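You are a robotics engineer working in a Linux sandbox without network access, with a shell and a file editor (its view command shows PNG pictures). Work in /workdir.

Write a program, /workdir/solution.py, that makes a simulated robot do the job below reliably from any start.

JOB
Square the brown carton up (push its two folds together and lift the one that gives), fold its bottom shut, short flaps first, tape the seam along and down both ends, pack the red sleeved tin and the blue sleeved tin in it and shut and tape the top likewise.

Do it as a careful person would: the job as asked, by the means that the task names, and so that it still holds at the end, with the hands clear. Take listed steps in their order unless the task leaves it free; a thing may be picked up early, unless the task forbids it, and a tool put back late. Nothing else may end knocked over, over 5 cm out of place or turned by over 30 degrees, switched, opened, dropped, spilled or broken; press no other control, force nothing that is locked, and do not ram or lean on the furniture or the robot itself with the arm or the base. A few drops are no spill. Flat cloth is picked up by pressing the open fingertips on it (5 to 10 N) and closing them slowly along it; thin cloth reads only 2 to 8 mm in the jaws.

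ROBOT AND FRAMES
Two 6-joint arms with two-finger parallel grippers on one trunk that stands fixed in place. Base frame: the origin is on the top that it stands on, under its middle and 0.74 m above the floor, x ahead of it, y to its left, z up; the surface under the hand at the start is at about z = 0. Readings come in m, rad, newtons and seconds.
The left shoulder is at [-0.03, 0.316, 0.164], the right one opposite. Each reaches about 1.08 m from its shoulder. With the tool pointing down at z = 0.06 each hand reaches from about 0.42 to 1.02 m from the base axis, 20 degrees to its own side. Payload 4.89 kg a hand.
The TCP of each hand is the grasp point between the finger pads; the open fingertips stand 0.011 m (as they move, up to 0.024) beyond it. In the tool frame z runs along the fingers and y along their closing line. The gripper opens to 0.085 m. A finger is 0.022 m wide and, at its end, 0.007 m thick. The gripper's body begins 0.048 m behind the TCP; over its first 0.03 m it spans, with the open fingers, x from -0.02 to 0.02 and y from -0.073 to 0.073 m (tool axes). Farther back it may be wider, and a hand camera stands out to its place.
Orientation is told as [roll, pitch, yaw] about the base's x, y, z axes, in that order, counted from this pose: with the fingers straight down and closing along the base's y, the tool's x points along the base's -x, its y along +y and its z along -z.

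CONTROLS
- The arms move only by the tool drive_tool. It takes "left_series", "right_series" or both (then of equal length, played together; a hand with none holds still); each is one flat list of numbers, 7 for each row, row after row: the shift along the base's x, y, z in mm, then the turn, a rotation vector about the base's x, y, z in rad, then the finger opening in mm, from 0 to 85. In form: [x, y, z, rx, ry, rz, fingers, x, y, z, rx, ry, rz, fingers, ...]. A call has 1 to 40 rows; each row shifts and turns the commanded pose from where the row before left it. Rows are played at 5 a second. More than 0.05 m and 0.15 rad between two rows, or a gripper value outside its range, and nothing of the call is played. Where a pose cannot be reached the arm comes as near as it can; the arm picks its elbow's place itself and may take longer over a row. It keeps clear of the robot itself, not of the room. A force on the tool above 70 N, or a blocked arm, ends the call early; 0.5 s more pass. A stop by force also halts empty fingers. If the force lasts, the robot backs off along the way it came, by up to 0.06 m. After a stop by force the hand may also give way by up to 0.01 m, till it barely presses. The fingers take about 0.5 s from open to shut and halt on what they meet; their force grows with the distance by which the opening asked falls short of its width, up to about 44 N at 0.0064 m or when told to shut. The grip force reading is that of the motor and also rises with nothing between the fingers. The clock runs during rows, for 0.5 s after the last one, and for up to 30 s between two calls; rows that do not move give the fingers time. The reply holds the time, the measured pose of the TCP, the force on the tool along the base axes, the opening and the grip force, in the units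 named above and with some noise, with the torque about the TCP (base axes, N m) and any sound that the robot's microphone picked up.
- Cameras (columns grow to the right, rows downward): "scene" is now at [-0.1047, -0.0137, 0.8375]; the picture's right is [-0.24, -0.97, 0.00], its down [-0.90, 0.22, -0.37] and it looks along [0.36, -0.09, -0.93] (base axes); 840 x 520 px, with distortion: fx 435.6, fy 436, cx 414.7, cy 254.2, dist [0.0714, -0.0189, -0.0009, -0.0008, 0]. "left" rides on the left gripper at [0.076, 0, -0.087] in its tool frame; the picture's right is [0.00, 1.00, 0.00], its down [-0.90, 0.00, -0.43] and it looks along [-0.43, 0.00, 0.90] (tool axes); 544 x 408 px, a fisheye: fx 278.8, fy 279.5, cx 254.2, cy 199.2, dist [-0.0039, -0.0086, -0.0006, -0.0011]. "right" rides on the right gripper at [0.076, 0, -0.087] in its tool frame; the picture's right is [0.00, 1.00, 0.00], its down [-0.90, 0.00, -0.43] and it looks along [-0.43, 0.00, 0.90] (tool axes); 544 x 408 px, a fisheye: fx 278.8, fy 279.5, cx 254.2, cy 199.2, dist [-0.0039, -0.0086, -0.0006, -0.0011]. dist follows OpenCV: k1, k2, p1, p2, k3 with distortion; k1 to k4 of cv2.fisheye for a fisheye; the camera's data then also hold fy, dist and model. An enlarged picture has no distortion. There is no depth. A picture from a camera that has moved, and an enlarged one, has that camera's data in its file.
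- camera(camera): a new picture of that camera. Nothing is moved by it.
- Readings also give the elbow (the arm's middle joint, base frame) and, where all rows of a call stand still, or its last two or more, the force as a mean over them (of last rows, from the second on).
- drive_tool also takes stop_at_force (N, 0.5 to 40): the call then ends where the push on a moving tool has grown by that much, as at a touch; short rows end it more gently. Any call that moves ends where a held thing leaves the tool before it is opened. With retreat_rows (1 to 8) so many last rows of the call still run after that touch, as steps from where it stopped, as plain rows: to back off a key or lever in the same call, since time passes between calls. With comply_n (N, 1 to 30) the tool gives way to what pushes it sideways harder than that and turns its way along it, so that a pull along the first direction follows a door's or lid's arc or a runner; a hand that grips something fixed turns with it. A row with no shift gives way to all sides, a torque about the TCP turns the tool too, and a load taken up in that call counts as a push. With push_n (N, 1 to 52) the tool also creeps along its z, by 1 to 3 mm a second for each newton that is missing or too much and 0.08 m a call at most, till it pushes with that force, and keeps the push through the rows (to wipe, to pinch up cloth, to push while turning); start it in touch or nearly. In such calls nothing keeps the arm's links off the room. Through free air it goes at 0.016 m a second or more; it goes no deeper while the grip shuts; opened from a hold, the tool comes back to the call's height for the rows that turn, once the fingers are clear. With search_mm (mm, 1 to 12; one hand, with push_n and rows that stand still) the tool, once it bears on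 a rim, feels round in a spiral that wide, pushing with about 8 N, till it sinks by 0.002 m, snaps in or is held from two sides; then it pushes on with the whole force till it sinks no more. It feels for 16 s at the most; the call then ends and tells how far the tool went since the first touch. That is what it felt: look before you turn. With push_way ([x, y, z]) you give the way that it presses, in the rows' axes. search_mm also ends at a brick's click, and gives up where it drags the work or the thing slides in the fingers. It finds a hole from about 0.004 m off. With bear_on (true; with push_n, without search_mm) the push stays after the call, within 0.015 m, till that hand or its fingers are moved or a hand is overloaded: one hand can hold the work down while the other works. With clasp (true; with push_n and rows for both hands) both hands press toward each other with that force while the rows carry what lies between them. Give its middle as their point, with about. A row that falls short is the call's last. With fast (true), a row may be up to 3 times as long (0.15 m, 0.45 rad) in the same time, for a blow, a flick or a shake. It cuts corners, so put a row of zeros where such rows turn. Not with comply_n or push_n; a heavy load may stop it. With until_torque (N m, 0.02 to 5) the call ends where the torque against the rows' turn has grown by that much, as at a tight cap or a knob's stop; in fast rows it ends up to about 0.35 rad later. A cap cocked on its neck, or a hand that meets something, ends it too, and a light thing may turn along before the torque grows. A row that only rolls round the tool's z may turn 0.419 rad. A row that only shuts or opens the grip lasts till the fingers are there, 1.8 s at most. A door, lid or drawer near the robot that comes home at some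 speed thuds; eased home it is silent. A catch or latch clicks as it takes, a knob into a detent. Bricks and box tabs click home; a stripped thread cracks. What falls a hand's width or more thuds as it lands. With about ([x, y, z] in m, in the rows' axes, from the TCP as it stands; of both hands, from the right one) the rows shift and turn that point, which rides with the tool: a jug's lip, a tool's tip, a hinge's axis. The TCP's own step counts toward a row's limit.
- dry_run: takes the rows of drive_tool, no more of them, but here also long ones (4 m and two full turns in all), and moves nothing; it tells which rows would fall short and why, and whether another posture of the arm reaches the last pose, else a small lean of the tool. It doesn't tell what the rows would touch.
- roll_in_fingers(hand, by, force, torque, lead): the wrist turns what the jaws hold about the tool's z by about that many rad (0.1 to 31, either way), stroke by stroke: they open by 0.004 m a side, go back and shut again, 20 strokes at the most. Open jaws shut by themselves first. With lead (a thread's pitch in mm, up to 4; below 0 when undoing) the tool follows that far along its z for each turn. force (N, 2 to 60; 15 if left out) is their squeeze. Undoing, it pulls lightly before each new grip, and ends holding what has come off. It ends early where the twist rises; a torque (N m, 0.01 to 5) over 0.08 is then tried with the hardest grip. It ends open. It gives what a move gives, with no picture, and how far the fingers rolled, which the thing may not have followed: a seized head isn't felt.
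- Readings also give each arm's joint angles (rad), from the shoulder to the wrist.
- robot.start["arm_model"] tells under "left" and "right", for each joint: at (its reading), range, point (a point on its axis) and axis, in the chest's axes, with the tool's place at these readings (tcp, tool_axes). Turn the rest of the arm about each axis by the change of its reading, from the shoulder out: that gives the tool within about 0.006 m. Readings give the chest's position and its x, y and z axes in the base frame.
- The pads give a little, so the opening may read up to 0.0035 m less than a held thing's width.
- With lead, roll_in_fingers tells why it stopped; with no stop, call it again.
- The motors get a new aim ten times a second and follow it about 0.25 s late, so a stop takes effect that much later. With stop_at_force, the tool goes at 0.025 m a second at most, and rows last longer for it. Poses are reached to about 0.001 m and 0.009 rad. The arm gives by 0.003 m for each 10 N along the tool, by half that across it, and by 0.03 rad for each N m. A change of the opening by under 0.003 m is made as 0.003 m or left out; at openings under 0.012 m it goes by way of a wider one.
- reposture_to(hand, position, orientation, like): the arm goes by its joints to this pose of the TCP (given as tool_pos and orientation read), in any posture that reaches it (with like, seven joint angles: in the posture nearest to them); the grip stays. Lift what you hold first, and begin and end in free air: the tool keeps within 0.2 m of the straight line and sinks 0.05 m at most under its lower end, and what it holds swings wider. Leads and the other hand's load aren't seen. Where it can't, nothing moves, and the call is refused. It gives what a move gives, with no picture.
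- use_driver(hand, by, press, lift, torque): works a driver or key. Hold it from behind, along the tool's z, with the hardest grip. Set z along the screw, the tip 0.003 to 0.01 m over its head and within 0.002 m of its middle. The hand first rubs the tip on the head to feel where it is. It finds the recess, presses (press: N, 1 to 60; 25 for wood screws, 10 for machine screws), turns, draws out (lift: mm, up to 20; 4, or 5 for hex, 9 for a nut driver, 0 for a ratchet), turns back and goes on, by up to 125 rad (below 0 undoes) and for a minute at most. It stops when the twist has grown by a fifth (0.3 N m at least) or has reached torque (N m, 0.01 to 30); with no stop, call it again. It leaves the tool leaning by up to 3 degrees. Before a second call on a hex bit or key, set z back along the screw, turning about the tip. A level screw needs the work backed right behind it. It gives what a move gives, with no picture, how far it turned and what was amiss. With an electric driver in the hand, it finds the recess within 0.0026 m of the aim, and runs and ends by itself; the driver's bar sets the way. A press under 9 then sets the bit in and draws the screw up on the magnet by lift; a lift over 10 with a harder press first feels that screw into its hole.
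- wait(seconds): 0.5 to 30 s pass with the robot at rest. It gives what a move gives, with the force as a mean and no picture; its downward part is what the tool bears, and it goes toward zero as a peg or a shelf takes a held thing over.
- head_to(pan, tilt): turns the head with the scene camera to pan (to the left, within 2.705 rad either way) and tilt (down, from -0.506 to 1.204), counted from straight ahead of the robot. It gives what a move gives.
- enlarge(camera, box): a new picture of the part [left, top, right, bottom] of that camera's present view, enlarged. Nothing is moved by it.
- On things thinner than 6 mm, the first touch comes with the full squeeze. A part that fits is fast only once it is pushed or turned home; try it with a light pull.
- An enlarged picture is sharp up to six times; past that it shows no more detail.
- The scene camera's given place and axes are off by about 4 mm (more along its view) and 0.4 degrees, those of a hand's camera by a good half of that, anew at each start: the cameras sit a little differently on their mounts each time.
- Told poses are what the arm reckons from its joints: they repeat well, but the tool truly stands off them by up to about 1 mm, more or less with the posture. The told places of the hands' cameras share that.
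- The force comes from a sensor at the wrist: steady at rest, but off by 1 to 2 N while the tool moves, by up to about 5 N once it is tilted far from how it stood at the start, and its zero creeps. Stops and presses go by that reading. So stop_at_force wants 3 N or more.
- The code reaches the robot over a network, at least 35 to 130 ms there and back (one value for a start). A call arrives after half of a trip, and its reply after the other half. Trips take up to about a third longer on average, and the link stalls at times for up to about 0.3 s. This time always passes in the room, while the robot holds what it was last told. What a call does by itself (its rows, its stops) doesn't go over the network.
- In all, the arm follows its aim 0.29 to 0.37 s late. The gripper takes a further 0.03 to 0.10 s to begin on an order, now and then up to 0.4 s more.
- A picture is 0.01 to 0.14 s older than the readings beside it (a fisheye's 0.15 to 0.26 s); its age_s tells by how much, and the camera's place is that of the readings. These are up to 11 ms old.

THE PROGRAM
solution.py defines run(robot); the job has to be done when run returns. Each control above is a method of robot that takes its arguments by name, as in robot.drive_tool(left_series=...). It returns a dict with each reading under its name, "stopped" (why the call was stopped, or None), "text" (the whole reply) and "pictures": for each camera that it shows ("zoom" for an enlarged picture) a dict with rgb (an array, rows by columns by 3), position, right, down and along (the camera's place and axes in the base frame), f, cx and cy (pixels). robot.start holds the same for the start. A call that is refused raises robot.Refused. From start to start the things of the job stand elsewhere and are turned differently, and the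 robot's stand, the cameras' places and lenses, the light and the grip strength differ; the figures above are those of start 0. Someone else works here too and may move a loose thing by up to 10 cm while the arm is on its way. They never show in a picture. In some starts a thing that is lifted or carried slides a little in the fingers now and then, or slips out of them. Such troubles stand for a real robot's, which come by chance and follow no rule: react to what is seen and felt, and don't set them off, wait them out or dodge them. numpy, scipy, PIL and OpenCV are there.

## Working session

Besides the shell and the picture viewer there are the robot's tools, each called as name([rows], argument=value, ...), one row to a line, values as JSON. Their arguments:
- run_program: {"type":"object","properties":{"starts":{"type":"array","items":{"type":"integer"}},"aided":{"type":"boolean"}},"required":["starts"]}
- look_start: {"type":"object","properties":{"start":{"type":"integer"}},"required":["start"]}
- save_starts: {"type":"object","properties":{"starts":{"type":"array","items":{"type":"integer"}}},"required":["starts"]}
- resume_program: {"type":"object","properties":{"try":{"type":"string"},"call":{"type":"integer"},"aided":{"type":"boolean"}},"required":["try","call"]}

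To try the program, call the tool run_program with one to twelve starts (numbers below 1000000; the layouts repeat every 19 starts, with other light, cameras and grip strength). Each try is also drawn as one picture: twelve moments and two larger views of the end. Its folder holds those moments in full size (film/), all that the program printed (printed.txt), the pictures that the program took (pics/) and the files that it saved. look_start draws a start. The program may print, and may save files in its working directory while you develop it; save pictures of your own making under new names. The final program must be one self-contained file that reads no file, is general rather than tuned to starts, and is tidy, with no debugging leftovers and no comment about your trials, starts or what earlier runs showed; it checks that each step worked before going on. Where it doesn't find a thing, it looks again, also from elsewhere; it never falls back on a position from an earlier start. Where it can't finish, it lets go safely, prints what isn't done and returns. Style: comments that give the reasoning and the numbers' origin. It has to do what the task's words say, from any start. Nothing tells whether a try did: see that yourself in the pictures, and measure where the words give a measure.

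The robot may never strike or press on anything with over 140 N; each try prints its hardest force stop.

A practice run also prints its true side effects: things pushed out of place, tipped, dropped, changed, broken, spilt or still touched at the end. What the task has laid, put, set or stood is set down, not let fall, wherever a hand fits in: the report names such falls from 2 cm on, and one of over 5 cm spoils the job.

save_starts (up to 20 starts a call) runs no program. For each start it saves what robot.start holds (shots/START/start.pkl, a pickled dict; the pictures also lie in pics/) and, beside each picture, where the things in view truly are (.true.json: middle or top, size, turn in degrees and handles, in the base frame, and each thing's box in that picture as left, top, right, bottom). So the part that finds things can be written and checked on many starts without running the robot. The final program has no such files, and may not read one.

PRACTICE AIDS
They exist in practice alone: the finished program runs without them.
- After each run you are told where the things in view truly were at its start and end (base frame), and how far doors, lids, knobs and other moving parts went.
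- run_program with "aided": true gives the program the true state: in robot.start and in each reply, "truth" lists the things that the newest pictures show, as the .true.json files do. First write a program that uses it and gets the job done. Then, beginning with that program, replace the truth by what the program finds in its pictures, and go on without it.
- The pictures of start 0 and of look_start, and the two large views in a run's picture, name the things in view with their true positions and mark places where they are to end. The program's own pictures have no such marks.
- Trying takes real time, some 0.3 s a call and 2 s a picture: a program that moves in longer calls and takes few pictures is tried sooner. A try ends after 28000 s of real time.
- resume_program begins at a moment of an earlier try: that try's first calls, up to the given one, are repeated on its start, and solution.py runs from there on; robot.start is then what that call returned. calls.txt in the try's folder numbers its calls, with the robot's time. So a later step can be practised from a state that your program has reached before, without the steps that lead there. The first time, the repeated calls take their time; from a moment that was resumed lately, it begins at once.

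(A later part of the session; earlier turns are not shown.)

```bash
cd /workdir && cat src/e_job.py | sed -n 1,330p
```

```text
# ------------------------------------------------------------------------------------------ plans

def tin_grip(lean, camera, at=0):
    """The tool in a tin's frame: across it and leant along it. The pads bear on its rim alone, so they reach well below that."""
    return pose([at, 0, 2 * TIN[2] - 0.01], leaning(X, lean, camera * X))


def gun_grip(lean, camera, at):
    """The tool in the gun's frame: across the handle, leant towards the nose."""
    return pose([at, HANDLE_LINE, 0.032], leaning(X, lean, camera * X))


# The gun's handle lies too near the right arm's base for an upright hand, so that hand leans over the
# roll, the farther back the more it leans. For taping the left hand comes from behind the handle.
FETCH_GRIPS = [gun_grip(lean, camera, at) for lean, at in ((22, -0.054), (30, -0.058), (12, -0.05), (0, -0.045), (40, -0.07))
               for camera in (1, -1)]
TAPING_GRIP = gun_grip(-44, 1, -0.05)
PACKING_GRIPS = [tin_grip(10 * end, end, -0.015 * end) for end in (1, -1)]   # one grip, from either end
TIN_GRIPS = [tin_grip(lean, camera, 0.025 * lean / 45) for lean in (0, 15, -15, 30, -30, 45, -45) for camera in (1, -1)]
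HIGH_GRIPS = [raised(grip, 0.014) for grip in TIN_GRIPS]   # for a tin that has fallen among other things
JAWS = {"gun": 0.05, **{name: OPEN for name in TINS}}   # the opening with which the hand comes
APPROACH = 0.08   # a grip is lined up from this far back, where the hand's camera sees the thing whole

LEG = 0.05        # how far the tape goes down each end wall, as the leaflet draws it
START_TILT, END_TILT, CUT_TILT = 5, 50, 36


def reaching(place, grip):
    """The tool lined up before a grip, at it, and lifted."""
    return [drawn_back(place @ grip, APPROACH), place @ grip, raised(place @ grip, 0.05)]


def gun_pose(along, height, tilt):
    """In the box's ground frame, the gun with its roller's middle there, its handle tilted ahead of upright."""
    nose, roll_side = -Z * cos(tilt) - X * sin(tilt), Z * sin(tilt) - X * cos(tilt)
    return placed(ROLLER, np.array([along, 0, height]), np.column_stack([nose, roll_side, np.cross(nose, roll_side)]))


def taping_outline(box, grip):
    """The tool's main poses in taping: five while a hand holds ahead of it, then five with that hand behind."""
    top = box.top()
    wall, over = OUTER[0] + ROLLER_RADIUS, top + ROLLER_RADIUS
    return [box.ground() @ gun_pose(*where) @ grip for where in (
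        (-wall - 0.03, top - LEG, START_TILT), (-wall, top - LEG, START_TILT), (-wall, top - 0.03, START_TILT),
        (-wall, over, START_TILT), (-0.07, over, START_TILT + 5), (0.06, over, 40), (wall, over, END_TILT),
        (wall, top - LEG, END_TILT), (wall, top - LEG, CUT_TILT), (wall + 0.03, top - LEG, CUT_TILT))]


def fold_edge(flat, lean, side, along, height):
    """A half open hand beside a fold, touching it with the fingertips' inner edges only.

    Flat finger faces would pinch both layers of card and lock the fold.
    """
    rotation = leaning(side * X, lean, side * X)
    return flat @ touching(np.array([along, 0, height]), rotation, 0.05, -side * X)


def fixed_fold_hand(flat, gap, height=0.004, lean=10):
    return fold_edge(flat, lean, -1, FIXED_FOLD - gap, height)


def giving_fold_hand(flat, angle, gap, lift):
    """The hand at the fold that gives, when the narrow wall under it stands at this angle."""
    return fold_edge(flat, 15, 1, INNER[0] + 2 * INNER[1] * cos(angle) + gap, CARD + 2 * INNER[1] * sin(angle) + lift)


def lying_box(flat):
    return Box(flat @ pose(0 * Z, turn(X, -90)))


def flap_hand(ground, hinge, outward, rotation, angle, radius=0.055):
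    """Shut fingertips on the outside of a flap that is folded in by this angle."""
    push = -outward * cos(angle) - Z * sin(angle)
    point = hinge + (Z * cos(angle) - outward * sin(angle)) * radius - push * CARD
    return ground @ touching(point, rotation, SHUT, push)


def corner_grips(*ends):
    """In a long flap's frame, pinches on its corners, leant so far that the gripper's links stay beyond the box's end."""
    return [pose([end * (INNER[0] - 0.012), CARD / 2, 0.05], leaning(end * X, lean, camera * X))
            for end, lean, camera in product(ends, (62, 55, 70), (1, -1))]


def least_room(*moves):
    return min(move.room for move in moves)


def is_at(place, site):
    """Near enough for the moves that were planned for a site to have room still."""
    return is_near(place, site, 0.008, 3.5)


def shift_to(box, axis, goal):
    """The shift over the table (x, y, yaw) that lines a box's own axis up with that of a pose."""
    return np.array([*(goal - box.frame)[:2, 3], wrapped(heading(goal[:3, :3] @ axis) - heading(box.frame[:3, :3] @ axis), 180)])


def half_way(box, site):
    return pose((site - box.frame)[:3, 3] / 2) @ box.frame


def upside_down(site, shut=()):
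    return Box(site @ pose(0 * Z, turn(X, 180)), shut)


def swept(*moves):
    """All balls of the arms and of what they move, along these moves."""
    return np.vstack([part.reshape(-1, 4) for move in moves for part in (move.balls, move.moved)])


class Planner:
    """Chooses places on the table and the hands' moves. Nothing here moves the robot."""

    def __init__(self, cell):
        self.cell = cell
        self.left, self.right = cell.arms

    @contextmanager
    def supposing(self, without=(), **blocks):
        """For a while, reckon with these blocks too, and without those named."""
        kept = self.cell.blocks
        self.cell.blocks = {name: part for name, part in {**kept, **blocks}.items() if name not in without}
        try:
            yield
        finally:
            self.cell.blocks = kept

    def floor_room(self, frames, balls, skip=()):
        """For each pose, the least room of these balls, laid out from it."""
        return self.cell.room_at(laid_out(frames, balls), skip).min(-1)

    def moving(self, move, frames, balls, name):
        """Count the room of the thing that a move takes through these poses toward the move's room."""
        room = self.floor_room(frames, balls, [name])
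        move.moved, move.room = laid_out(frames, balls), min(move.room, room[np.argmax(room > 0):].min())   # it may start in touch
        if move.room <= 0 or room.min() < min(room[0] - 0.003, 0):
            raise Trouble(f"no room to move the {name}")

    @staticmethod
    def best(candidates, moves_of, what, count=25):
        """The first candidate whose moves have room enough, else the roomiest of the first so many; and its moves."""
        found = []
        for candidate in candidates[:count]:
            with suppress(Trouble):
                found.append((candidate, moves_of(candidate)))
                if least_room(*found[-1][1]) > ENOUGH:
                    break
        if not found:
            raise Trouble(f"no room {what}")
        return max(found, key=lambda result: least_room(*result[1]))

    # ---- places

    def carrying(self, arms, name, place, grips, spots):
        """The move that takes a loose thing to one of the spots by one of the grips, earlier ones by preference."""
        return self.cell.choose_arm(arms, [Move(reaching(place, grip) + reaching(spot, grip), (spot, grip)) for spot in spots for grip in grips], JAWS[name], name)

    def handling(self, arm, name, spots, grip):
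        """For each spot, an arm's room to take a loose thing from there, or to set it down."""
        moves = [Move(reaching(spot, grip)) for spot in spots]
        lifted = self.cell.rate(arm, [Move(move.poses[2:]) for move in moves], JAWS[name], load_of(name, grip), name)
        return np.minimum(self.cell.rate(arm, moves, JAWS[name], work=name), lifted)

    def parking(self, name, spots, grips, reserved):
        """Those spots for a loose thing from which the left hand can take it, the best first, and their rooms.

        The thing had better be clear of the `reserved` balls, though the arms may find other moves.
        """
        balls = BALLS[name]
        room = self.floor_room(spots, balls, [name])
        spots, room = spots[room > 0.008], room[room > 0.008]
        clear = (map_value(map_of(reserved), apply(spots, balls[:, :3])) - balls[:, 3]).min(-1) + 0.01
        merit = np.minimum(room, PLENTY) + np.minimum(clear, PLENTY) - np.linspace(0, 0.006, len(spots))
        order = np.argsort(-merit)[:1000]
        handy = np.max([self.handling(self.left, name, spots[order], grip) for grip in grips], 0)
        ranks = [k for k in np.argsort(-merit[order] - 2 * np.minimum(handy, PLENTY)) if handy[k] > 0.004]
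        return spots[order][ranks], np.minimum(handy, np.minimum(room, clear)[order])[ranks]

    def tin_spots(self, name, place, site, reserved):
        """Where a tin can wait until it is packed; none if it can stay."""
        spots = [on_table(*spot) for spot in product(sweep(-0.04, 0.56, 0.012), sweep(-0.2, 0.35, 0.012), (0, 45, 90, 135))]
        spots.sort(key=lambda spot: norm(spot[:3, 3] - place[:3, 3]))
        with self.supposing(without=["carton"], box=Box(site, (-1,)).solid()):
            if any(self.parking(name, place[None], PACKING_GRIPS, reserved)[1] > ENOUGH):
                return []
            spots = self.parking(name, np.array(spots), PACKING_GRIPS, reserved)[0]
        if not len(spots):
            raise Trouble(f"no free spot for the {name}")
        return [spot @ on_table(0, 0, yaw) for spot in spots[:12] for yaw in (0, 180)]

    def handing_over(self, site, home, reserved):
        """The right hand's move that lays the gun where the left hand can take it by its taping grip."""
        spots = np.array([on_table(*spot) for spot in product(sweep(0.18, 0.44, 0.02), sweep(-0.6, -0.2, 0.02), range(105, 300, 15))])
        with self.supposing(box=upside_down(site).roofed()):
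            spots, rooms = self.parking("gun", spots, [TAPING_GRIP], reserved)
            spots, rooms = spots[rooms > 0][:150], rooms[rooms > 0][:150]
            moves = [Move(reaching(home, fetch) + reaching(spot, fetch), spot) for spot in spots for fetch in FETCH_GRIPS]
            rooms = np.minimum(self.cell.rate(self.right, moves, JAWS["gun"], work="gun"), np.repeat(rooms, len(FETCH_GRIPS)))
        if not (rooms > 0).any():
            raise Trouble("no spot to pass the gun from hand to hand")
        move = moves[self.cell.merit(rooms).argmax()]
        move.room, move.moved = rooms[moves.index(move)], laid_out(move.way, GUN_BALLS)
        return move

    def taping_site(self, gun):
        """Where the box is to stand, and all moves made there.

        The seam has to lie about diagonal, so that the left arm has the gun at its own side.
        """
        sites = np.array([on_table(*site) for site in product(sweep(0.26, 0.365, 0.015), sweep(-0.2, 0.01, 0.015), (45, 35, 55))])
        free = self.floor_room(sites, footprint(-0.125, 0.125, OUTER[1]))
        sites, free = sites[free > 0.01], free[free > 0.01]
        moves = [Move(taping_outline(upside_down(site), TAPING_GRIP) + taping_outline(Box(site, (-1,)), TAPING_GRIP)) for site in sites]
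        with self.supposing(without=["gun"]):
            room = np.minimum(self.cell.rate(self.left, moves, HANDLE_WIDTH, load_of("gun", TAPING_GRIP)), free)
        cost = [0.03 * norm((table_place(site) - [0.29, 0, 45]) * [1, 0.7, 0.003]) for site in sites]
        order = np.argsort(cost - np.minimum(room, PLENTY))

        def moves_of(site):
            with self.supposing(without=["gun"]):
                moves = self.closing(upside_down(site)) + self.closing(Box(site, (-1,)))
            return moves + [self.handing_over(site, gun, swept(*moves))]

        return self.best(sites[order[room[order] > 0]], moves_of, "to tape the box")

    def turning_site(self, site):
        """Where the box is to be turned over and which way round, and the moves from the taping site and back."""
        places = [on_table(*place) for place in product(sweep(0.21, 0.33, 0.03), sweep(-0.2, 0.04, 0.04), (25, 5))]
        places = sorted(np.array(places)[self.floor_room(places, footprint(-0.14, 0.14, OUTER[1])) > 0.015], key=lambda place: apart(place, site)[0])

        def moves_of(candidate):
            place, sense = candidate
            first = self.rolling(upside_down(place, (-1,)), Y, sense, place)
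            second = self.rolling(Box(first[0].way, (-1,)), Y, sense, place)
            return [*first, *second, *self.rolling(upside_down(site, (-1,)), Y, 0, place), self.steering(Box(second[0].way, (-1,)), site)]

        return self.best(list(product([site, *places], (1, -1))), moves_of, "to turn the box over", 150)

    def squaring_sites(self):
        sites = [on_table(*site) for site in product(sweep(0.18, 0.33, 0.015), sweep(-0.24, 0.14, 0.02), (-90, -83, -76, -68, -60, -100))]
        return np.array(sites)[self.floor_room(sites, CARTON_POINTS, ["mounts"]) > 0.005]

    def squaring_site(self, flat, taping_site, others=()):
        """Whether the flat carton is to stay or lie at another site, how far it is to slide as it opens, and the moves up to the taping site."""
        candidates = list(product([flat, *others], (0, 0.04, -0.04, 0.08, -0.08, -0.12)))
        pairs = [self.squaring(*candidate) for candidate in candidates]
        with self.supposing(carton=[(np.array([giving.way for _, giving in pairs]), UPPER_WALL)]):
            room = np.min([self.cell.rate(arm, moves, 0.05, work="carton") for arm, moves in zip(self.cell.arms, zip(*pairs))], 0)
        ends = np.array([site @ pose(X * slide) for site, slide in candidates])
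        leaning_over = footprint(FIXED_FOLD - CLUTTER_HEIGHT, INNER[0], FLAT_HALF_WIDTH)   # what it covers when it is folded past square
        room = np.min([room, self.floor_room(ends, leaning_over, ["mounts", "carton"]),
                       self.floor_room([site for site, _ in candidates], CARTON_POINTS, ["mounts", "carton"]) + 0.003], 0)
        # Best of all it stays where it is, and ends near the taping site.
        cost = [0.3 * norm(end[:3, 3] - taping_site[:3, 3]) + 0.1 * abs(slide) + 0.04 * (site is not flat)
                + 0.1 * norm(site[:3, 3] - flat[:3, 3]) for end, (site, slide) in zip(ends, candidates)]
        order = np.argsort(cost - 6 * np.minimum(room, PLENTY))

        def moves_of(k):
            box = lying_box(ends[k])
            with self.supposing(without=["carton"]):
                fixed, giving = self.together(*pairs[k])
                rolls = self.rolling(box, X, -1, half_way(box, taping_site))
                fixed.moved = laid_out([blend(flat, candidates[k][0], share) for share in (0.5, 1)] + [ends[k]], CARTON_POINTS)
                return [fixed, giving, *rolls, self.steering(Box(rolls[0].way), taping_site)]

        chosen, moves = self.best(order[room[order] > 0], moves_of, "to square the carton", 100)
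        return candidates[chosen], moves

    # ---- moves

    def closing(self, box):
        """All moves that pack the standing box, if it has a bottom, and shut its upper end."""
        moves = [*self.taping(box), *self.short_folding(box), *self.long_folding(box)]
        return moves + [self.packing(box, corner) for corner in (1, -1) if box.shut]

    @staticmethod
    def squaring(flat, slide, first=2):
        """The outlines of both hands' moves in squaring from this angle on, the carton sliding lengthwise between them."""
        slid = flat @ pose(X * slide)
        stations = [(flat, max(first, angle)) for angle in (0, 0, 48, 58)] + [(slid, max(first, angle)) for angle in (65, 90, 105, 135)]
        fixed = [fixed_fold_hand(flat, 0.012, 0.06), fixed_fold_hand(flat, 0.012), *[fixed_fold_hand(frame, 0) for frame, _ in stations[2:5]],
                 *[fixed_fold_hand(slid, gap, height, 25) for gap, height in ((0.003, 0.0095), (0.05, 0.06), (0.05, 0.15))]]
        giving = [giving_fold_hand(flat, first, 0.012, 0.05), giving_fold_hand(flat, first, 0.012, 0),
                  *[giving_fold_hand(frame, angle, 0, 0) for frame, angle in stations[2:]]]
        return Move(fixed), Move(giving, [frame @ pose(2 * INNER[1] * (X * cos(angle) + Z * sin(angle))) for frame, angle in stations])

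    def together(self, fixed, giving):
        """Rate the two moves of squaring. The upper wall rises to the height of the arms' shoulders."""
        with self.supposing(without=["box"], carton=[(np.array(giving.way), UPPER_WALL)]):
            self.cell.choose(self.right, [giving], 0.05, work="carton")   # the left hand leaves when the walls are upright
            return self.cell.choose(self.left, [fixed], 0.05, work="carton", beside=giving.balls[:6]), giving

    @staticmethod
    def floor_way(place, goal, room_at):
        """Corners (x, y, yaw) of a way over the table; room_at gives the room at each of a list of poses."""
        start, end = table_place(place), table_place(goal)
        end[2] = start[2] + wrapped(end[2] - start[2])
        return find_path(lambda places: room_at([on_table(*place) for place in places]), start, end, np.array([0.05, 0.05, 15]), 0.012)

    def sliding(self, place, grip, goal):
        """The right hand's poses that slide the gun over the table; none if things are in the way."""
        def room_at(places):
            arm_room = self.cell.rate(self.right, [Move([place @ grip]) for place in places], HANDLE_WIDTH, work="gun")
            return np.minimum(arm_room, self.floor_room(places, GUN_BALLS, ["gun"]))

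        with suppress(Trouble):
            corners = self.floor_way(place, goal, room_at)
            return [on_table(*place) @ grip for a, b in zip(corners, corners[1:]) for place in np.linspace(a, b, 9)[1:]]

    def dragging(self, flat, site):
        """One hand's move that slides the flat carton under two fingertips."""
        corners, way = self.floor_way(flat, site, lambda places: self.floor_room(places, CARTON_POINTS, ["carton", "mounts"])), [flat]
        for a, b in zip(corners, corners[1:]):
            # The fingertips turn it only while it also slides, by 0.4 m a radian; in a tight turn they go round in circles.
            circles = max(0, int(np.ceil((0.4 * np.radians(abs(b - a)[2]) - norm((b - a)[:2])) / (2 * np.pi * 0.01))))
            for share in np.linspace(0, 1, max(5, 6 * circles)):
                angle = 360 * circles * share
                way.append(on_table(*a + (b - a) * share + 0.01 * (circles > 0) * (X * cos(angle) + Y * sin(angle))))
        way.append(site)

        holds = [touching(np.array([at, 0, 0.011]), leaning(X, lean, camera * X), OPEN, -Z)
                 for at in (0.04, 0, 0.09) for lean in (0, -15, 15, -30, 30) for camera in (1, -1)]
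        return self.drawing("carton", way, holds, OPEN)

    def freeing(self, name, place):
        """One hand's move that slides a cornered tin under its shut fingertips to where it can be gripped."""
        steps = [(far * cos(angle), far * sin(angle), 0) for far in (0.05, 0.08, 0.12) for angle in range(0, 360, 30)]
        holds = [touching(LOOSE_HEIGHT * Z, turn(Z, yaw) @ leaning(X, lean, camera * X), SHUT, -Z)
                 for lean in (15, 30, 45) for yaw in range(0, 360, 45) for camera in (1, -1)]
```

```bash
cd /workdir && sed -n 330,760p src/e_job.py
```

```text
        def moves_of(goal):
            way = [blend(place, goal, share) for share in sweep(0, 1, 0.125)]
            self.carrying(self.cell.arms, name, goal, TIN_GRIPS, [goal])
            move = self.drawing(name, way, holds, SHUT)
            self.moving(move, way, TIN_BALLS, name)
            return [move]

        goals = shifted(place, np.array(steps))
        return self.best(goals[self.floor_room(goals, TIN_BALLS, [name]) > 0.005], moves_of, f"to get at the {name}", 36)[1][0]

    def drawing(self, name, way, holds, opening):
        """The move that presses on a thing by one of the holds and takes it along a way."""
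        moves = [Move([raised(way[0] @ hold, 0.06), *[place @ hold for place in way], raised(way[-1] @ hold, 0.06)], way[-1]) for hold in holds]
        return self.cell.choose_arm(self.cell.arms, moves, opening, name)

    def rolling(self, box, axis, sense, goal):
        """Both hands' moves that roll the clasped box a quarter turn about its own x or y axis.

        One hand's two fingertips turn it, the other's shut tips are the pivot. `sense` is 1, -1, or 0
        for no roll; meanwhile that axis goes over the table to line up with that of the pose `goal`.
        """
        # A box that is only shifted can be taken higher up, by steeper hands.
        middle, cones = (box.frame[:3, 3], (56, 48, 64)) if sense else (box.frame[:3, 3] + Z * 0.025, (64, 72, 78))
        half, about = OUTER @ axis, box.frame[:3, :3] @ axis
        leftward = about * np.sign(about[1])
        # The box is lifted, turned and set down. It may lag behind the hand, so it never sinks while it turns.
        shares = np.array([0, *sweep(0, 1, 1 / 12), 1])
        unrolled = shifted(box.frame, shares[:, None] * shift_to(box, axis, goal))
        frames = np.array([frame @ pose(0 * Z, turn(axis, 90 * sense * share)) for frame, share in zip(unrolled, shares)])
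        frames[:, 2, 3] -= [box.lowest(frame) for frame in frames]
        frames[1:-1, 2, 3] = np.maximum.accumulate(frames[1:-1, 2, 3]) + 0.012
        unrolled[:, 2, 3] = frames[:, 2, 3]

        def clasping(outward, cone, swing, opening):
            rotation = axes(-outward * cos(cone) - turn(leftward, swing) @ Z * sin(cone), outward)
            tool = touching(middle + outward * (half - 0.002), rotation, opening, -outward)   # 2 mm each make 5 N
            steps = (frames if opening else unrolled) @ inverse(box.frame)
            near, far = ([raised(step @ pose(outward * gap) @ tool, lift) for step in steps[[0, -1]]] for gap, lift in ((0.02, 0), (0.04, 0.02)))
            return Move([far[0], near[0], *steps @ tool, near[1], far[1]], frames[-1])

        pairs = []
        for turner in self.cell.arms:
            choices = []
            for arm, outward in ((self.left, leftward), (self.right, -leftward)):
                if arm is turner:   # it swings through a quarter turn, so it starts 45 degrees back
                    opening, swings = 0.06, np.array([0, 15, -15, 30, -30]) - 45 * sense * np.sign(about[1])
                else:
                    opening, swings = SHUT, (0, 25, -25, 50, -50)
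                choices += [[clasping(outward, cone, swing, opening) for cone in cones for swing in swings], opening]
            with self.supposing(box=carried(box.solid(), frames[np.pad(range(len(frames)), 2, "edge")] @ inverse(box.frame))), suppress(Trouble):
                pairs.append(self.cell.choose_pair(*choices, "box"))
        if not pairs:
            raise Trouble("the arms have no room to roll the box")
        pair = pairs[self.cell.merit(np.array([least_room(*pair) for pair in pairs])).argmax()]
        self.moving(pair[0], frames, box.points(), "box")
        return pair

    def steering(self, box, site):
        """One hand's move that slides the standing box to a site, holding it by an upper long flap."""
        ground, grips, folded = box.ground(), [], max(box.folded[2:]) > 20
        way, opening = [blend(ground, site, share) for share in sweep(0, 1, 0.25)], 0.03 if folded else 0.04
        rim = [pose([0, CARD / 2, FLAP - 0.012], leaning(X, lean, camera * X)) for lean in (0, 15, -15, 30, -30) for camera in (1, -1)]
        for crease, angle in map(box.long_flap, (1, -1)):
            grips += [inverse(ground) @ crease @ pose(0 * Z, turn(X, angle)) @ grip for grip in (corner_grips(1, -1) if folded else rim)]

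        def moves_of(arm):
            moves = [Move([drawn_back(ground @ grip, 0.06), *[place @ grip for place in way], drawn_back(site @ grip, 0.06)]) for grip in grips]
            return [self.cell.choose(arm, moves, opening, work="box")]

        with self.supposing(box=carried(box.blocks(), [ground, *way, site] @ inverse(ground))):
            move, = self.best(self.cell.arms, moves_of, "to take the box by a flap")[1]
        self.moving(move, way, footprint(-OUTER[0], OUTER[0], OUTER[1]), "box")
        return move

    def spreading(self, box):
        """Both hands' moves that bend a long flap outward each, from inside."""
        def moves(outward):
            found = []
            for lean, aside, camera in product((20, 10, 30), (0, 15, -15), (outward, -outward)):
                rotation = turn(Y, aside) @ leaning(outward, lean, camera)
                inside, out = (box.ground() @ touching(outward * far + Z * (box.top() + 0.05), rotation, SHUT, outward) for far in (0.05, 0.096))
                found.append(Move([raised(inside, 0.06), inside, out, inside, raised(inside, 0.06)]))
            return found

        with self.supposing(box=box.walls()):
            return self.cell.choose_pair(moves(Y), SHUT, moves(-Y), SHUT, "box")

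    def short_folding(self, box):
        """Both hands' moves that fold a short flap each, so that their pushes cancel."""
        ground, top = box.ground(), box.top()

        def moves(outward):
            hinge, found = outward * INNER[0] + Z * (top - 2 * CARD), []
            for lean, aside, camera in product((20, 10, 30), (0, 10, -10), (1, -1)):
                rotation = turn(X, aside) @ leaning(outward, lean, camera * outward)
                poses = [flap_hand(ground, hinge, outward, rotation, angle) for angle in (-20, *sweep(0, 120, 10), 90, 50)]
                found.append(Move([raised(poses[0], 0.05), *poses, raised(poses[-1], 0.06)]))
            return found

        with self.supposing(box=box.body(*[([0, side * INNER[1], top], [INNER[0], CARD, FLAP]) for side in (1, -1)])):
            return self.cell.choose_pair(moves(X), SHUT, moves(-X), SHUT, "box")

    def long_folding(self, box):
        """The moves that turn one long flap by its corner, hold the short ones down meanwhile, and shut each long one."""
        ground, top = box.ground(), box.top()

        def shutting(outward):
            hinge, found = outward * INNER[1] + Z * (top - CARD), []
            for lean, aside, camera in product((35, 25, 45), (0, 20, -20), (outward, -outward, X, -X)):
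                rotation = turn(Y, aside) @ leaning(outward, lean, camera)
                poses = [flap_hand(ground, hinge, outward, rotation, angle) for angle in (-20, *sweep(-5, 93, 10), 60, 30)]
                found.append(Move([pose(ground[:3, :3] @ outward * 0.03 + Z * 0.03) @ poses[0], *poses, raised(poses[-1], 0.06)]))
            return found

        (crease, folded), pinches = box.long_flap(1), []
        for grip in corner_grips(1):
            poses = [crease @ pose(0 * Z, turn(X, angle)) @ grip for angle in (*np.linspace(folded, 48, 7), 32, 18)]
            pinches.append(Move([drawn_back(poses[0], 0.06), *poses, drawn_back(poses[-1], 0.06)]))
        holds = [ground @ touching(np.array([0, -0.03, top - 2 * CARD]), leaning(-Y, lean, camera * Y), OPEN, -Z)
                 for lean, camera in product((0, 5), (-1, 1))]
        with self.supposing(box=box.body(*[([0, side * INNER[1], top], [INNER[0], CARD, FLAP]) for side in (1, -1)])):
            pinch, hold = self.cell.choose_pair(pinches, 0.03, [Move([raised(hold, 0.11), hold]) for hold in holds], OPEN, "box")
        with self.supposing(box=box.body()):
            right = self.cell.choose(self.right, shutting(-Y), SHUT, work="box", beside=pinch.balls[-4:])
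            return pinch, hold, right, self.cell.choose(self.left, shutting(Y), SHUT, work="box", beside=right.balls[-4:])

    def taping(self, box, grip=TAPING_GRIP):
        """The outline of the left hand's move with the gun, and the right hand's holds ahead of it and behind it."""
        def holds(places, yaws):
            """The open hand across the seam, a fingertip on each long flap."""
            tools = [box.ground() @ touching(np.array([at, 0, box.top()]), turn(Z, yaw) @ leaning(X, lean, camera * X), 0.065, -Z)
                     for at, yaw, lean, camera in product(places, yaws, (40, 25, 55, 10), (1, -1))]
            return [Move([raised(tool, 0.07), tool]) for tool in tools]

        with self.supposing(without=["gun"], box=box.body()):
            taper = self.cell.choose(self.left, [Move(taping_outline(box, grip))], HANDLE_WIDTH, load_of("gun", grip), "box")
            ahead = self.cell.choose(self.right, holds((0.05, 0.07, 0.03), (-20, -35, 0, -50)), 0.065, work="box", beside=taper.balls[:5])
            behind = self.cell.choose(self.right, holds((-0.075, -0.06), (180, 165, 195, 150, 210)), 0.065, work="box", beside=taper.balls[5:])
        return taper, ahead, behind

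    def peeking(self, box):
        """A move of the left hand to where its camera sees the box's far end wall."""
        moves = [Move([box.ground() @ pose([out, 0, box.top() + up], leaning(X, lean, camera * X))])
                 for out, up, lean, camera in product((0.19, 0.16), (0.04, 0.08), (45, 30, 15), (1, -1))]
        return self.cell.choose(self.left, moves, self.left.opening)

    def packing(self, box, corner):
        """The left hand's move that lays a tin lengthwise in one of two opposite corners, and then pushes it to the wall.

        The knuckles have only 7 mm to either side in the box (14 mm with shut fingers), so the hand goes
        in along its middle and then swings about them. Two fingers do not fit beside two tins, so the
        tins lie staggered and are held near their outer ends.
        """
        ground = box.ground() @ on_table(0, 0, 90 + 90 * corner)
        tool, rim = pose(Z * 2 * CARD) @ PACKING_GRIPS[0], box.top() - CARD + FLAP
        knuckles = drawn_back(tool, 0.095)[:3, 3]
        poses = [ground @ pose([-out, aside, height]) @ placed(knuckles, knuckles, turn(X, swing)) @ tool for out, aside, swing, height in (
            (0.02, 0, 0, rim + 0.03), (0.02, 0, 0, 0.074), (0.035, 0.003, 11, 0.062), (0.035, 0.003, 11, 0.003),
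            (0.02, -0.007, -12, 0.074), (0.02, -0.007, -12, 0.014), (0.02, 0.001, 5, 0.014))]
        with self.supposing(box=box.walls()):
            return self.cell.choose(self.left, [Move(poses)], 2 * TIN[1], work="box")


# -------------------------------------------------------------------------------------------- job

TRIES = 6   # for each action of a step


class Job:
    """The steps of the job, and where the things are believed to be."""

    def __init__(self, robot):
        self.cell = Cell(robot)
        self.eyes, self.plan = Eyes(self.cell), Planner(self.cell)
        self.left, self.right = self.cell.arms
        self.places = {}       # of the things that lie on the table
        self.parked = {}       # where the tins are out of the way
        self.held = {}         # for a hand's side: the name of what it holds, its grip, and where that lay
        self.packed = set()
        self.box = None        # once the carton has been opened
        self.shapes = []       # what else may have become of the box since it was last seen
        self.squaring_site = self.rolling_site = self.taping_site = self.turning_site = self.sense = None
        self.gun_spot = self.gun_home = self.reserved = None
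        self.gun_stays = self.shoved = False
        self.flaps_clear = {}  # for each end of the box, where that is known better than by sight

    # ---- keeping track

    def set_place(self, name, place):
        self.places[name] = place
        self.cell.blocks[name] = blocks_of(name, place)

    def forget(self, name):
        self.places.pop(name, None)
        self.cell.blocks.pop(name, None)

    def set_box(self, box, *shapes):
        self.box, self.shapes = box, list(shapes)
        self.cell.blocks["box"] = box.blocks() if box else []

    @staticmethod
    def holds(arm, name):
        return WIDTHS[name][0] < arm.width < WIDTHS[name][1]

    def missing(self):
        return [name for name in BALLS if name not in self.places and name not in self.packed]

    def look_around(self):
        """Take the arms out of the way and see where everything is now."""
        if set(self.missing()) & set(TINS) and self.box and self.box.upper_end == 1:
            self.cell.travel(self.left, self.plan.packing(self.box, 1).poses[0], OPEN)
            self.packed |= self.eyes.tins_in(self.box, self.left)
        picture = self.eyes.look()
        if self.box and "carton" in self.places:   # has it opened?
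            box, score = find_box(picture, [self.box, *self.shapes], self.cell.clutter)
            if score > BOX_FOUND + 0.05 and box.angle > 15:
                self.forget("carton")
            self.set_box(None if "carton" in self.places else box)
        lost = self.missing()
        for name in sorted(self.places, key=lambda name: name != "gun"):
            place, score = find_again(picture, name, self.places)
            if score > FOUND:   # else it is hidden, and a hand's camera will check before it is taken
                self.set_place(name, self.eyes.flat_carton(place) if name == "carton" else place)
            elif name == "carton":
                lost.append(name)
        if self.box:
            self.look_at_box(picture)
        for name, place in self.eyes.find_things(lost, self.places)[0].items() if lost else ():
            self.set_place(name, place)

    def look_at_box(self, picture):
        box, close_up = self.eyes.box(picture, [self.box, *self.shapes])
        self.set_box(box)
        if box.flat_ends != box.shut and shows_tape(close_up, box, -1, 0):
            with suppress(Trouble):   # without room for a look at the far wall, the rest has to do
                self.cell.begin(self.plan.peeking(box))
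                if not shows_tape(self.eyes.hand_picture(self.left), box, 1):
                    return
            self.set_box(Box(box.frame, box.flat_ends))

    def notice_move(self):
        """Look past the arms whether the carton has been moved. If so, note where it seems to be."""
        picture = self.eyes.glance()
        if self.box:
            box, score = find_box(picture, [self.box, *self.shapes], self.cell.clutter, BOX_PLAIN)
            if score > BOX_FOUND + 0.05 and not is_near(box.frame, self.box.frame, 0.016, 7):
                self.set_box(box, self.box, *self.shapes)
                return True
        else:
            place, score = find_again(picture, "carton", self.places)
            if score > FOUND and not is_near(place, self.places["carton"], 0.012, 4):
                self.set_place("carton", place)
                return True

    def check_in_place(self):
        """Someone may have moved the carton while the arms were on their way."""
        self.eyes.check("carton", self.box.frame if self.box else self.places["carton"], self.notice_move)

    def let_go(self):
        """After a mishap: free the hands, and set down what one of them still holds."""
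        cell = self.cell
        for arm in cell.arms:
            arm.aim = arm.tool
            if arm.side not in self.held or not self.holds(arm, self.held[arm.side][0]):
                self.open(arm, min(arm.width + 0.016, OPEN))
        self.notice_move()
        cell.withdraw()
        for arm in [arm for arm in cell.arms if arm.side in self.held]:
            name, grip, origin = self.held[arm.side]
            spots = shifted(origin, np.array(sorted(product(sweep(-0.12, 0.12, 0.02), sweep(-0.12, 0.12, 0.02), [0]), key=np.linalg.norm)))
            room = np.minimum(self.plan.floor_room(spots, BALLS[name]), self.plan.handling(arm, name, spots, grip))
            self.put(arm, spots[np.minimum(room, 0.004).argmax()])

    # ---- loose things

    def pick(self, arm, name, grips):
        """Grip a loose thing by the best of the grips."""
        cell, place = self.cell, self.places[name]
        move = cell.choose(arm, [Move(reaching(place, grip), grip) for grip in grips], JAWS[name], work=name)
        cell.begin(move)
        self.forget(name)   # it has to be searched for unless it shows here
        self.set_place(name, self.eyes.loose_thing(name, {**self.places, name: place}, arm))
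        if not is_near(self.places[name], place, 0.02, 12):
            raise Trouble(f"the {name} is not where it was")
        above, tool, _ = reaching(self.places[name], move.way)
        cell.drive({arm: [above, drawn_back(tool, 0.05)]})
        cell.drive({arm: [tool]}, 0.006, guard=12)
        cell.grip(arm, SHUT)
        if not self.holds(arm, name):
            raise Trouble(f"the fingers missed the {name}")
        return move.way

    def lift(self, arm, name, grip):
        self.held[arm.side], arm.load = (name, grip, self.places[name]), load_of(name, grip)
        self.forget(name)
        self.cell.drive({arm: [raised(arm.aim, 0.05)]}, 0.015)

    def open(self, arm, opening):
        self.held.pop(arm.side, None)
        arm.load = NO_LOAD
        self.cell.grip(arm, opening)

    def leave(self, arm, name, place):
        """Let go of a thing that is on the table, and draw the hand back."""
        self.open(arm, JAWS[name] if name == "gun" else arm.width + 0.016)
        self.set_place(name, place)
        self.cell.drive({arm: [drawn_back(arm.aim, APPROACH)]}, 0.025)

    def put(self, arm, place):
        """Set a held thing down on the table."""
        name, grip, _ = self.held[arm.side]
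        self.cell.travel(arm, raised(place @ grip, 0.05))
        self.cell.lower(arm, place @ grip, 15, 0.035)
        self.leave(arm, name, place)

    def is_parked(self, name):
        return name in self.packed or name in self.parked and is_near(self.places[name], self.parked[name], 0.012, 10)

    def park_tins(self):
        """Move each tin that is in the way, or that the left hand cannot take as it has to for packing."""
        for name in sorted([name for name in TINS if not self.is_parked(name)], key=lambda name: -self.places[name][0, 3]):
            spots = self.plan.tin_spots(name, self.places[name], self.taping_site, self.reserved)
            if spots and not self.move_tin(name, spots):
                return self.drag(name, self.plan.freeing(name, self.places[name]))
            self.parked[name] = self.places[name]

    def move_tin(self, name, spots):
        """Carry a tin to one of the spots, if a hand has room to grip it."""
        for grips in TIN_GRIPS, HIGH_GRIPS:
            try:
                move = self.plan.carrying(self.cell.arms, name, self.places[name], grips, spots)
            except Trouble:
                continue
            spot, grip = move.way
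            self.lift(move.arm, name, self.pick(move.arm, name, [grip]))
            self.put(move.arm, spot)
            return True

    def move_gun(self, spots):
        """The right hand takes the gun to one of the spots. It slides it if it can: lifted flat, the gun pivots in a weak grip."""
        spot, grip = self.plan.carrying([self.right], "gun", self.places["gun"], FETCH_GRIPS, spots).way
        self.pick(self.right, "gun", [grip])
        self.gun_home = self.places["gun"] if self.gun_home is None else self.gun_home
        way = self.plan.sliding(self.places["gun"], grip, spot)
        if way:
            self.cell.drive({self.right: way}, 0.015, 0.08)
            self.leave(self.right, "gun", spot)
        else:
            self.lift(self.right, "gun", grip)
            self.put(self.right, spot)

    def fetch_gun(self):
        self.move_gun([self.gun_spot])

    def return_gun(self):
        """Lay the gun back, as near to where it lay as the right arm has room."""
        steps = sorted(product((0, 0.015, -0.015), (0, 0.015, -0.015), (0, 10, -10)), key=np.count_nonzero)
        self.move_gun(shifted(self.gun_home, np.array(steps)))

    # ---- making room

    def survey(self):
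        for name, place in self.eyes.survey().items():
            self.set_place(name, place)

    def choose_sites(self):
        """Decide where each step is done. The tins are left out of that: they will make way."""
        plan, gun, flat = self.plan, self.places["gun"], self.places["carton"]
        with plan.supposing(without=["carton", *TINS]):
            self.taping_site, taping = plan.taping_site(gun)
            (self.turning_site, self.sense), turning = plan.turning_site(self.taping_site)
            (self.squaring_site, slide), squaring = plan.squaring_site(flat, self.taping_site, plan.squaring_sites())
            if least_room(*squaring) < ENOUGH:   # search more finely round there
                nearby = shifted(self.squaring_site, np.array(list(product(sweep(-0.012, 0.012, 0.006), sweep(-0.012, 0.012, 0.006), sweep(-4, 4, 2)))))
                (self.squaring_site, slide), squaring = plan.squaring_site(flat, self.taping_site, nearby)
            self.rolling_site = lying_box(self.squaring_site @ pose(X * slide))
            # If it can, the gun stays on its spot between the two tapings. Else it goes back while the box is turned over.
            with suppress(Trouble):
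                handing = plan.handing_over(self.taping_site, gun, swept(*taping[:-1], *turning))
                if handing.room > min(ENOUGH, taping[-1].room):
                    self.gun_stays, taping[-1] = True, handing
        self.gun_spot, self.reserved = taping[-1].way, swept(*taping, *turning, *squaring)

    @staticmethod
    def will_do(place, site, moves_of):
        """Whether a place has room for the moves that are to be made there; at the site itself any room has to do."""
        with suppress(Trouble):
            return least_room(*moves_of()) > (0 if is_at(place, site) else 0.006)

    def carton_is_placed(self):
        flat = self.places.get("carton")
        return self.box or self.will_do(flat, self.squaring_site, lambda: self.plan.squaring_site(flat, self.taping_site)[1])

    def drag_carton(self):
        self.drag("carton", self.plan.dragging(self.places["carton"], self.squaring_site))

    def drag(self, name, move):
        """Press the fingertips on a thing and draw it over the table; rubber holds better on it than wood does."""
        cell, arm, poses = self.cell, move.arm, move.poses
        cell.begin(move)
        self.check_in_place()
        unloaded = arm.force
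        cell.lower(arm, raised(poses[1], 0.002), 12)
        cell.press(arm, -Z, 18, 0.0003, unloaded)
        sunk = arm.aim[2, 3] - poses[1][2, 3]
        self.set_place(name, move.way)
        cell.drive({arm: [raised(tool, sunk) for tool in poses[1:-1]]}, 0.012, 0.05, settle=True)
        cell.drive({arm: poses[-1:]}, 0.02)

    def box_is_placed(self, moves_of):
        ground = self.box.ground()
        return is_near(ground, self.taping_site, 0.025, 10) and self.will_do(ground, self.taping_site, lambda: moves_of(self.box))

    def steer(self):
        """Slide the standing box to the taping site, or half way there if no hand has room for all of it."""
        cell, box, goal = self.cell, self.box, self.taping_site
        if box.upper_end in box.flat_ends:   # no flap stands up to take it by
            return self.clasp(self.plan.rolling(box, Y, 0, goal))
        try:
            move = self.plan.steering(box, goal)
        except Trouble:
            goal = blend(box.ground(), goal, 0.5)
            move = self.plan.steering(box, goal)
        cell.begin(move)
        self.check_in_place()
        self.pinch(move)
        self.set_box(box.but(frame=goal @ inverse(box.ground()) @ box.frame), box)
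        cell.play([move], 2, -1, 0.01, 0.06)
        cell.grip(move.arm, 0.02)
        cell.play([move], -1, None, 0.02)
```

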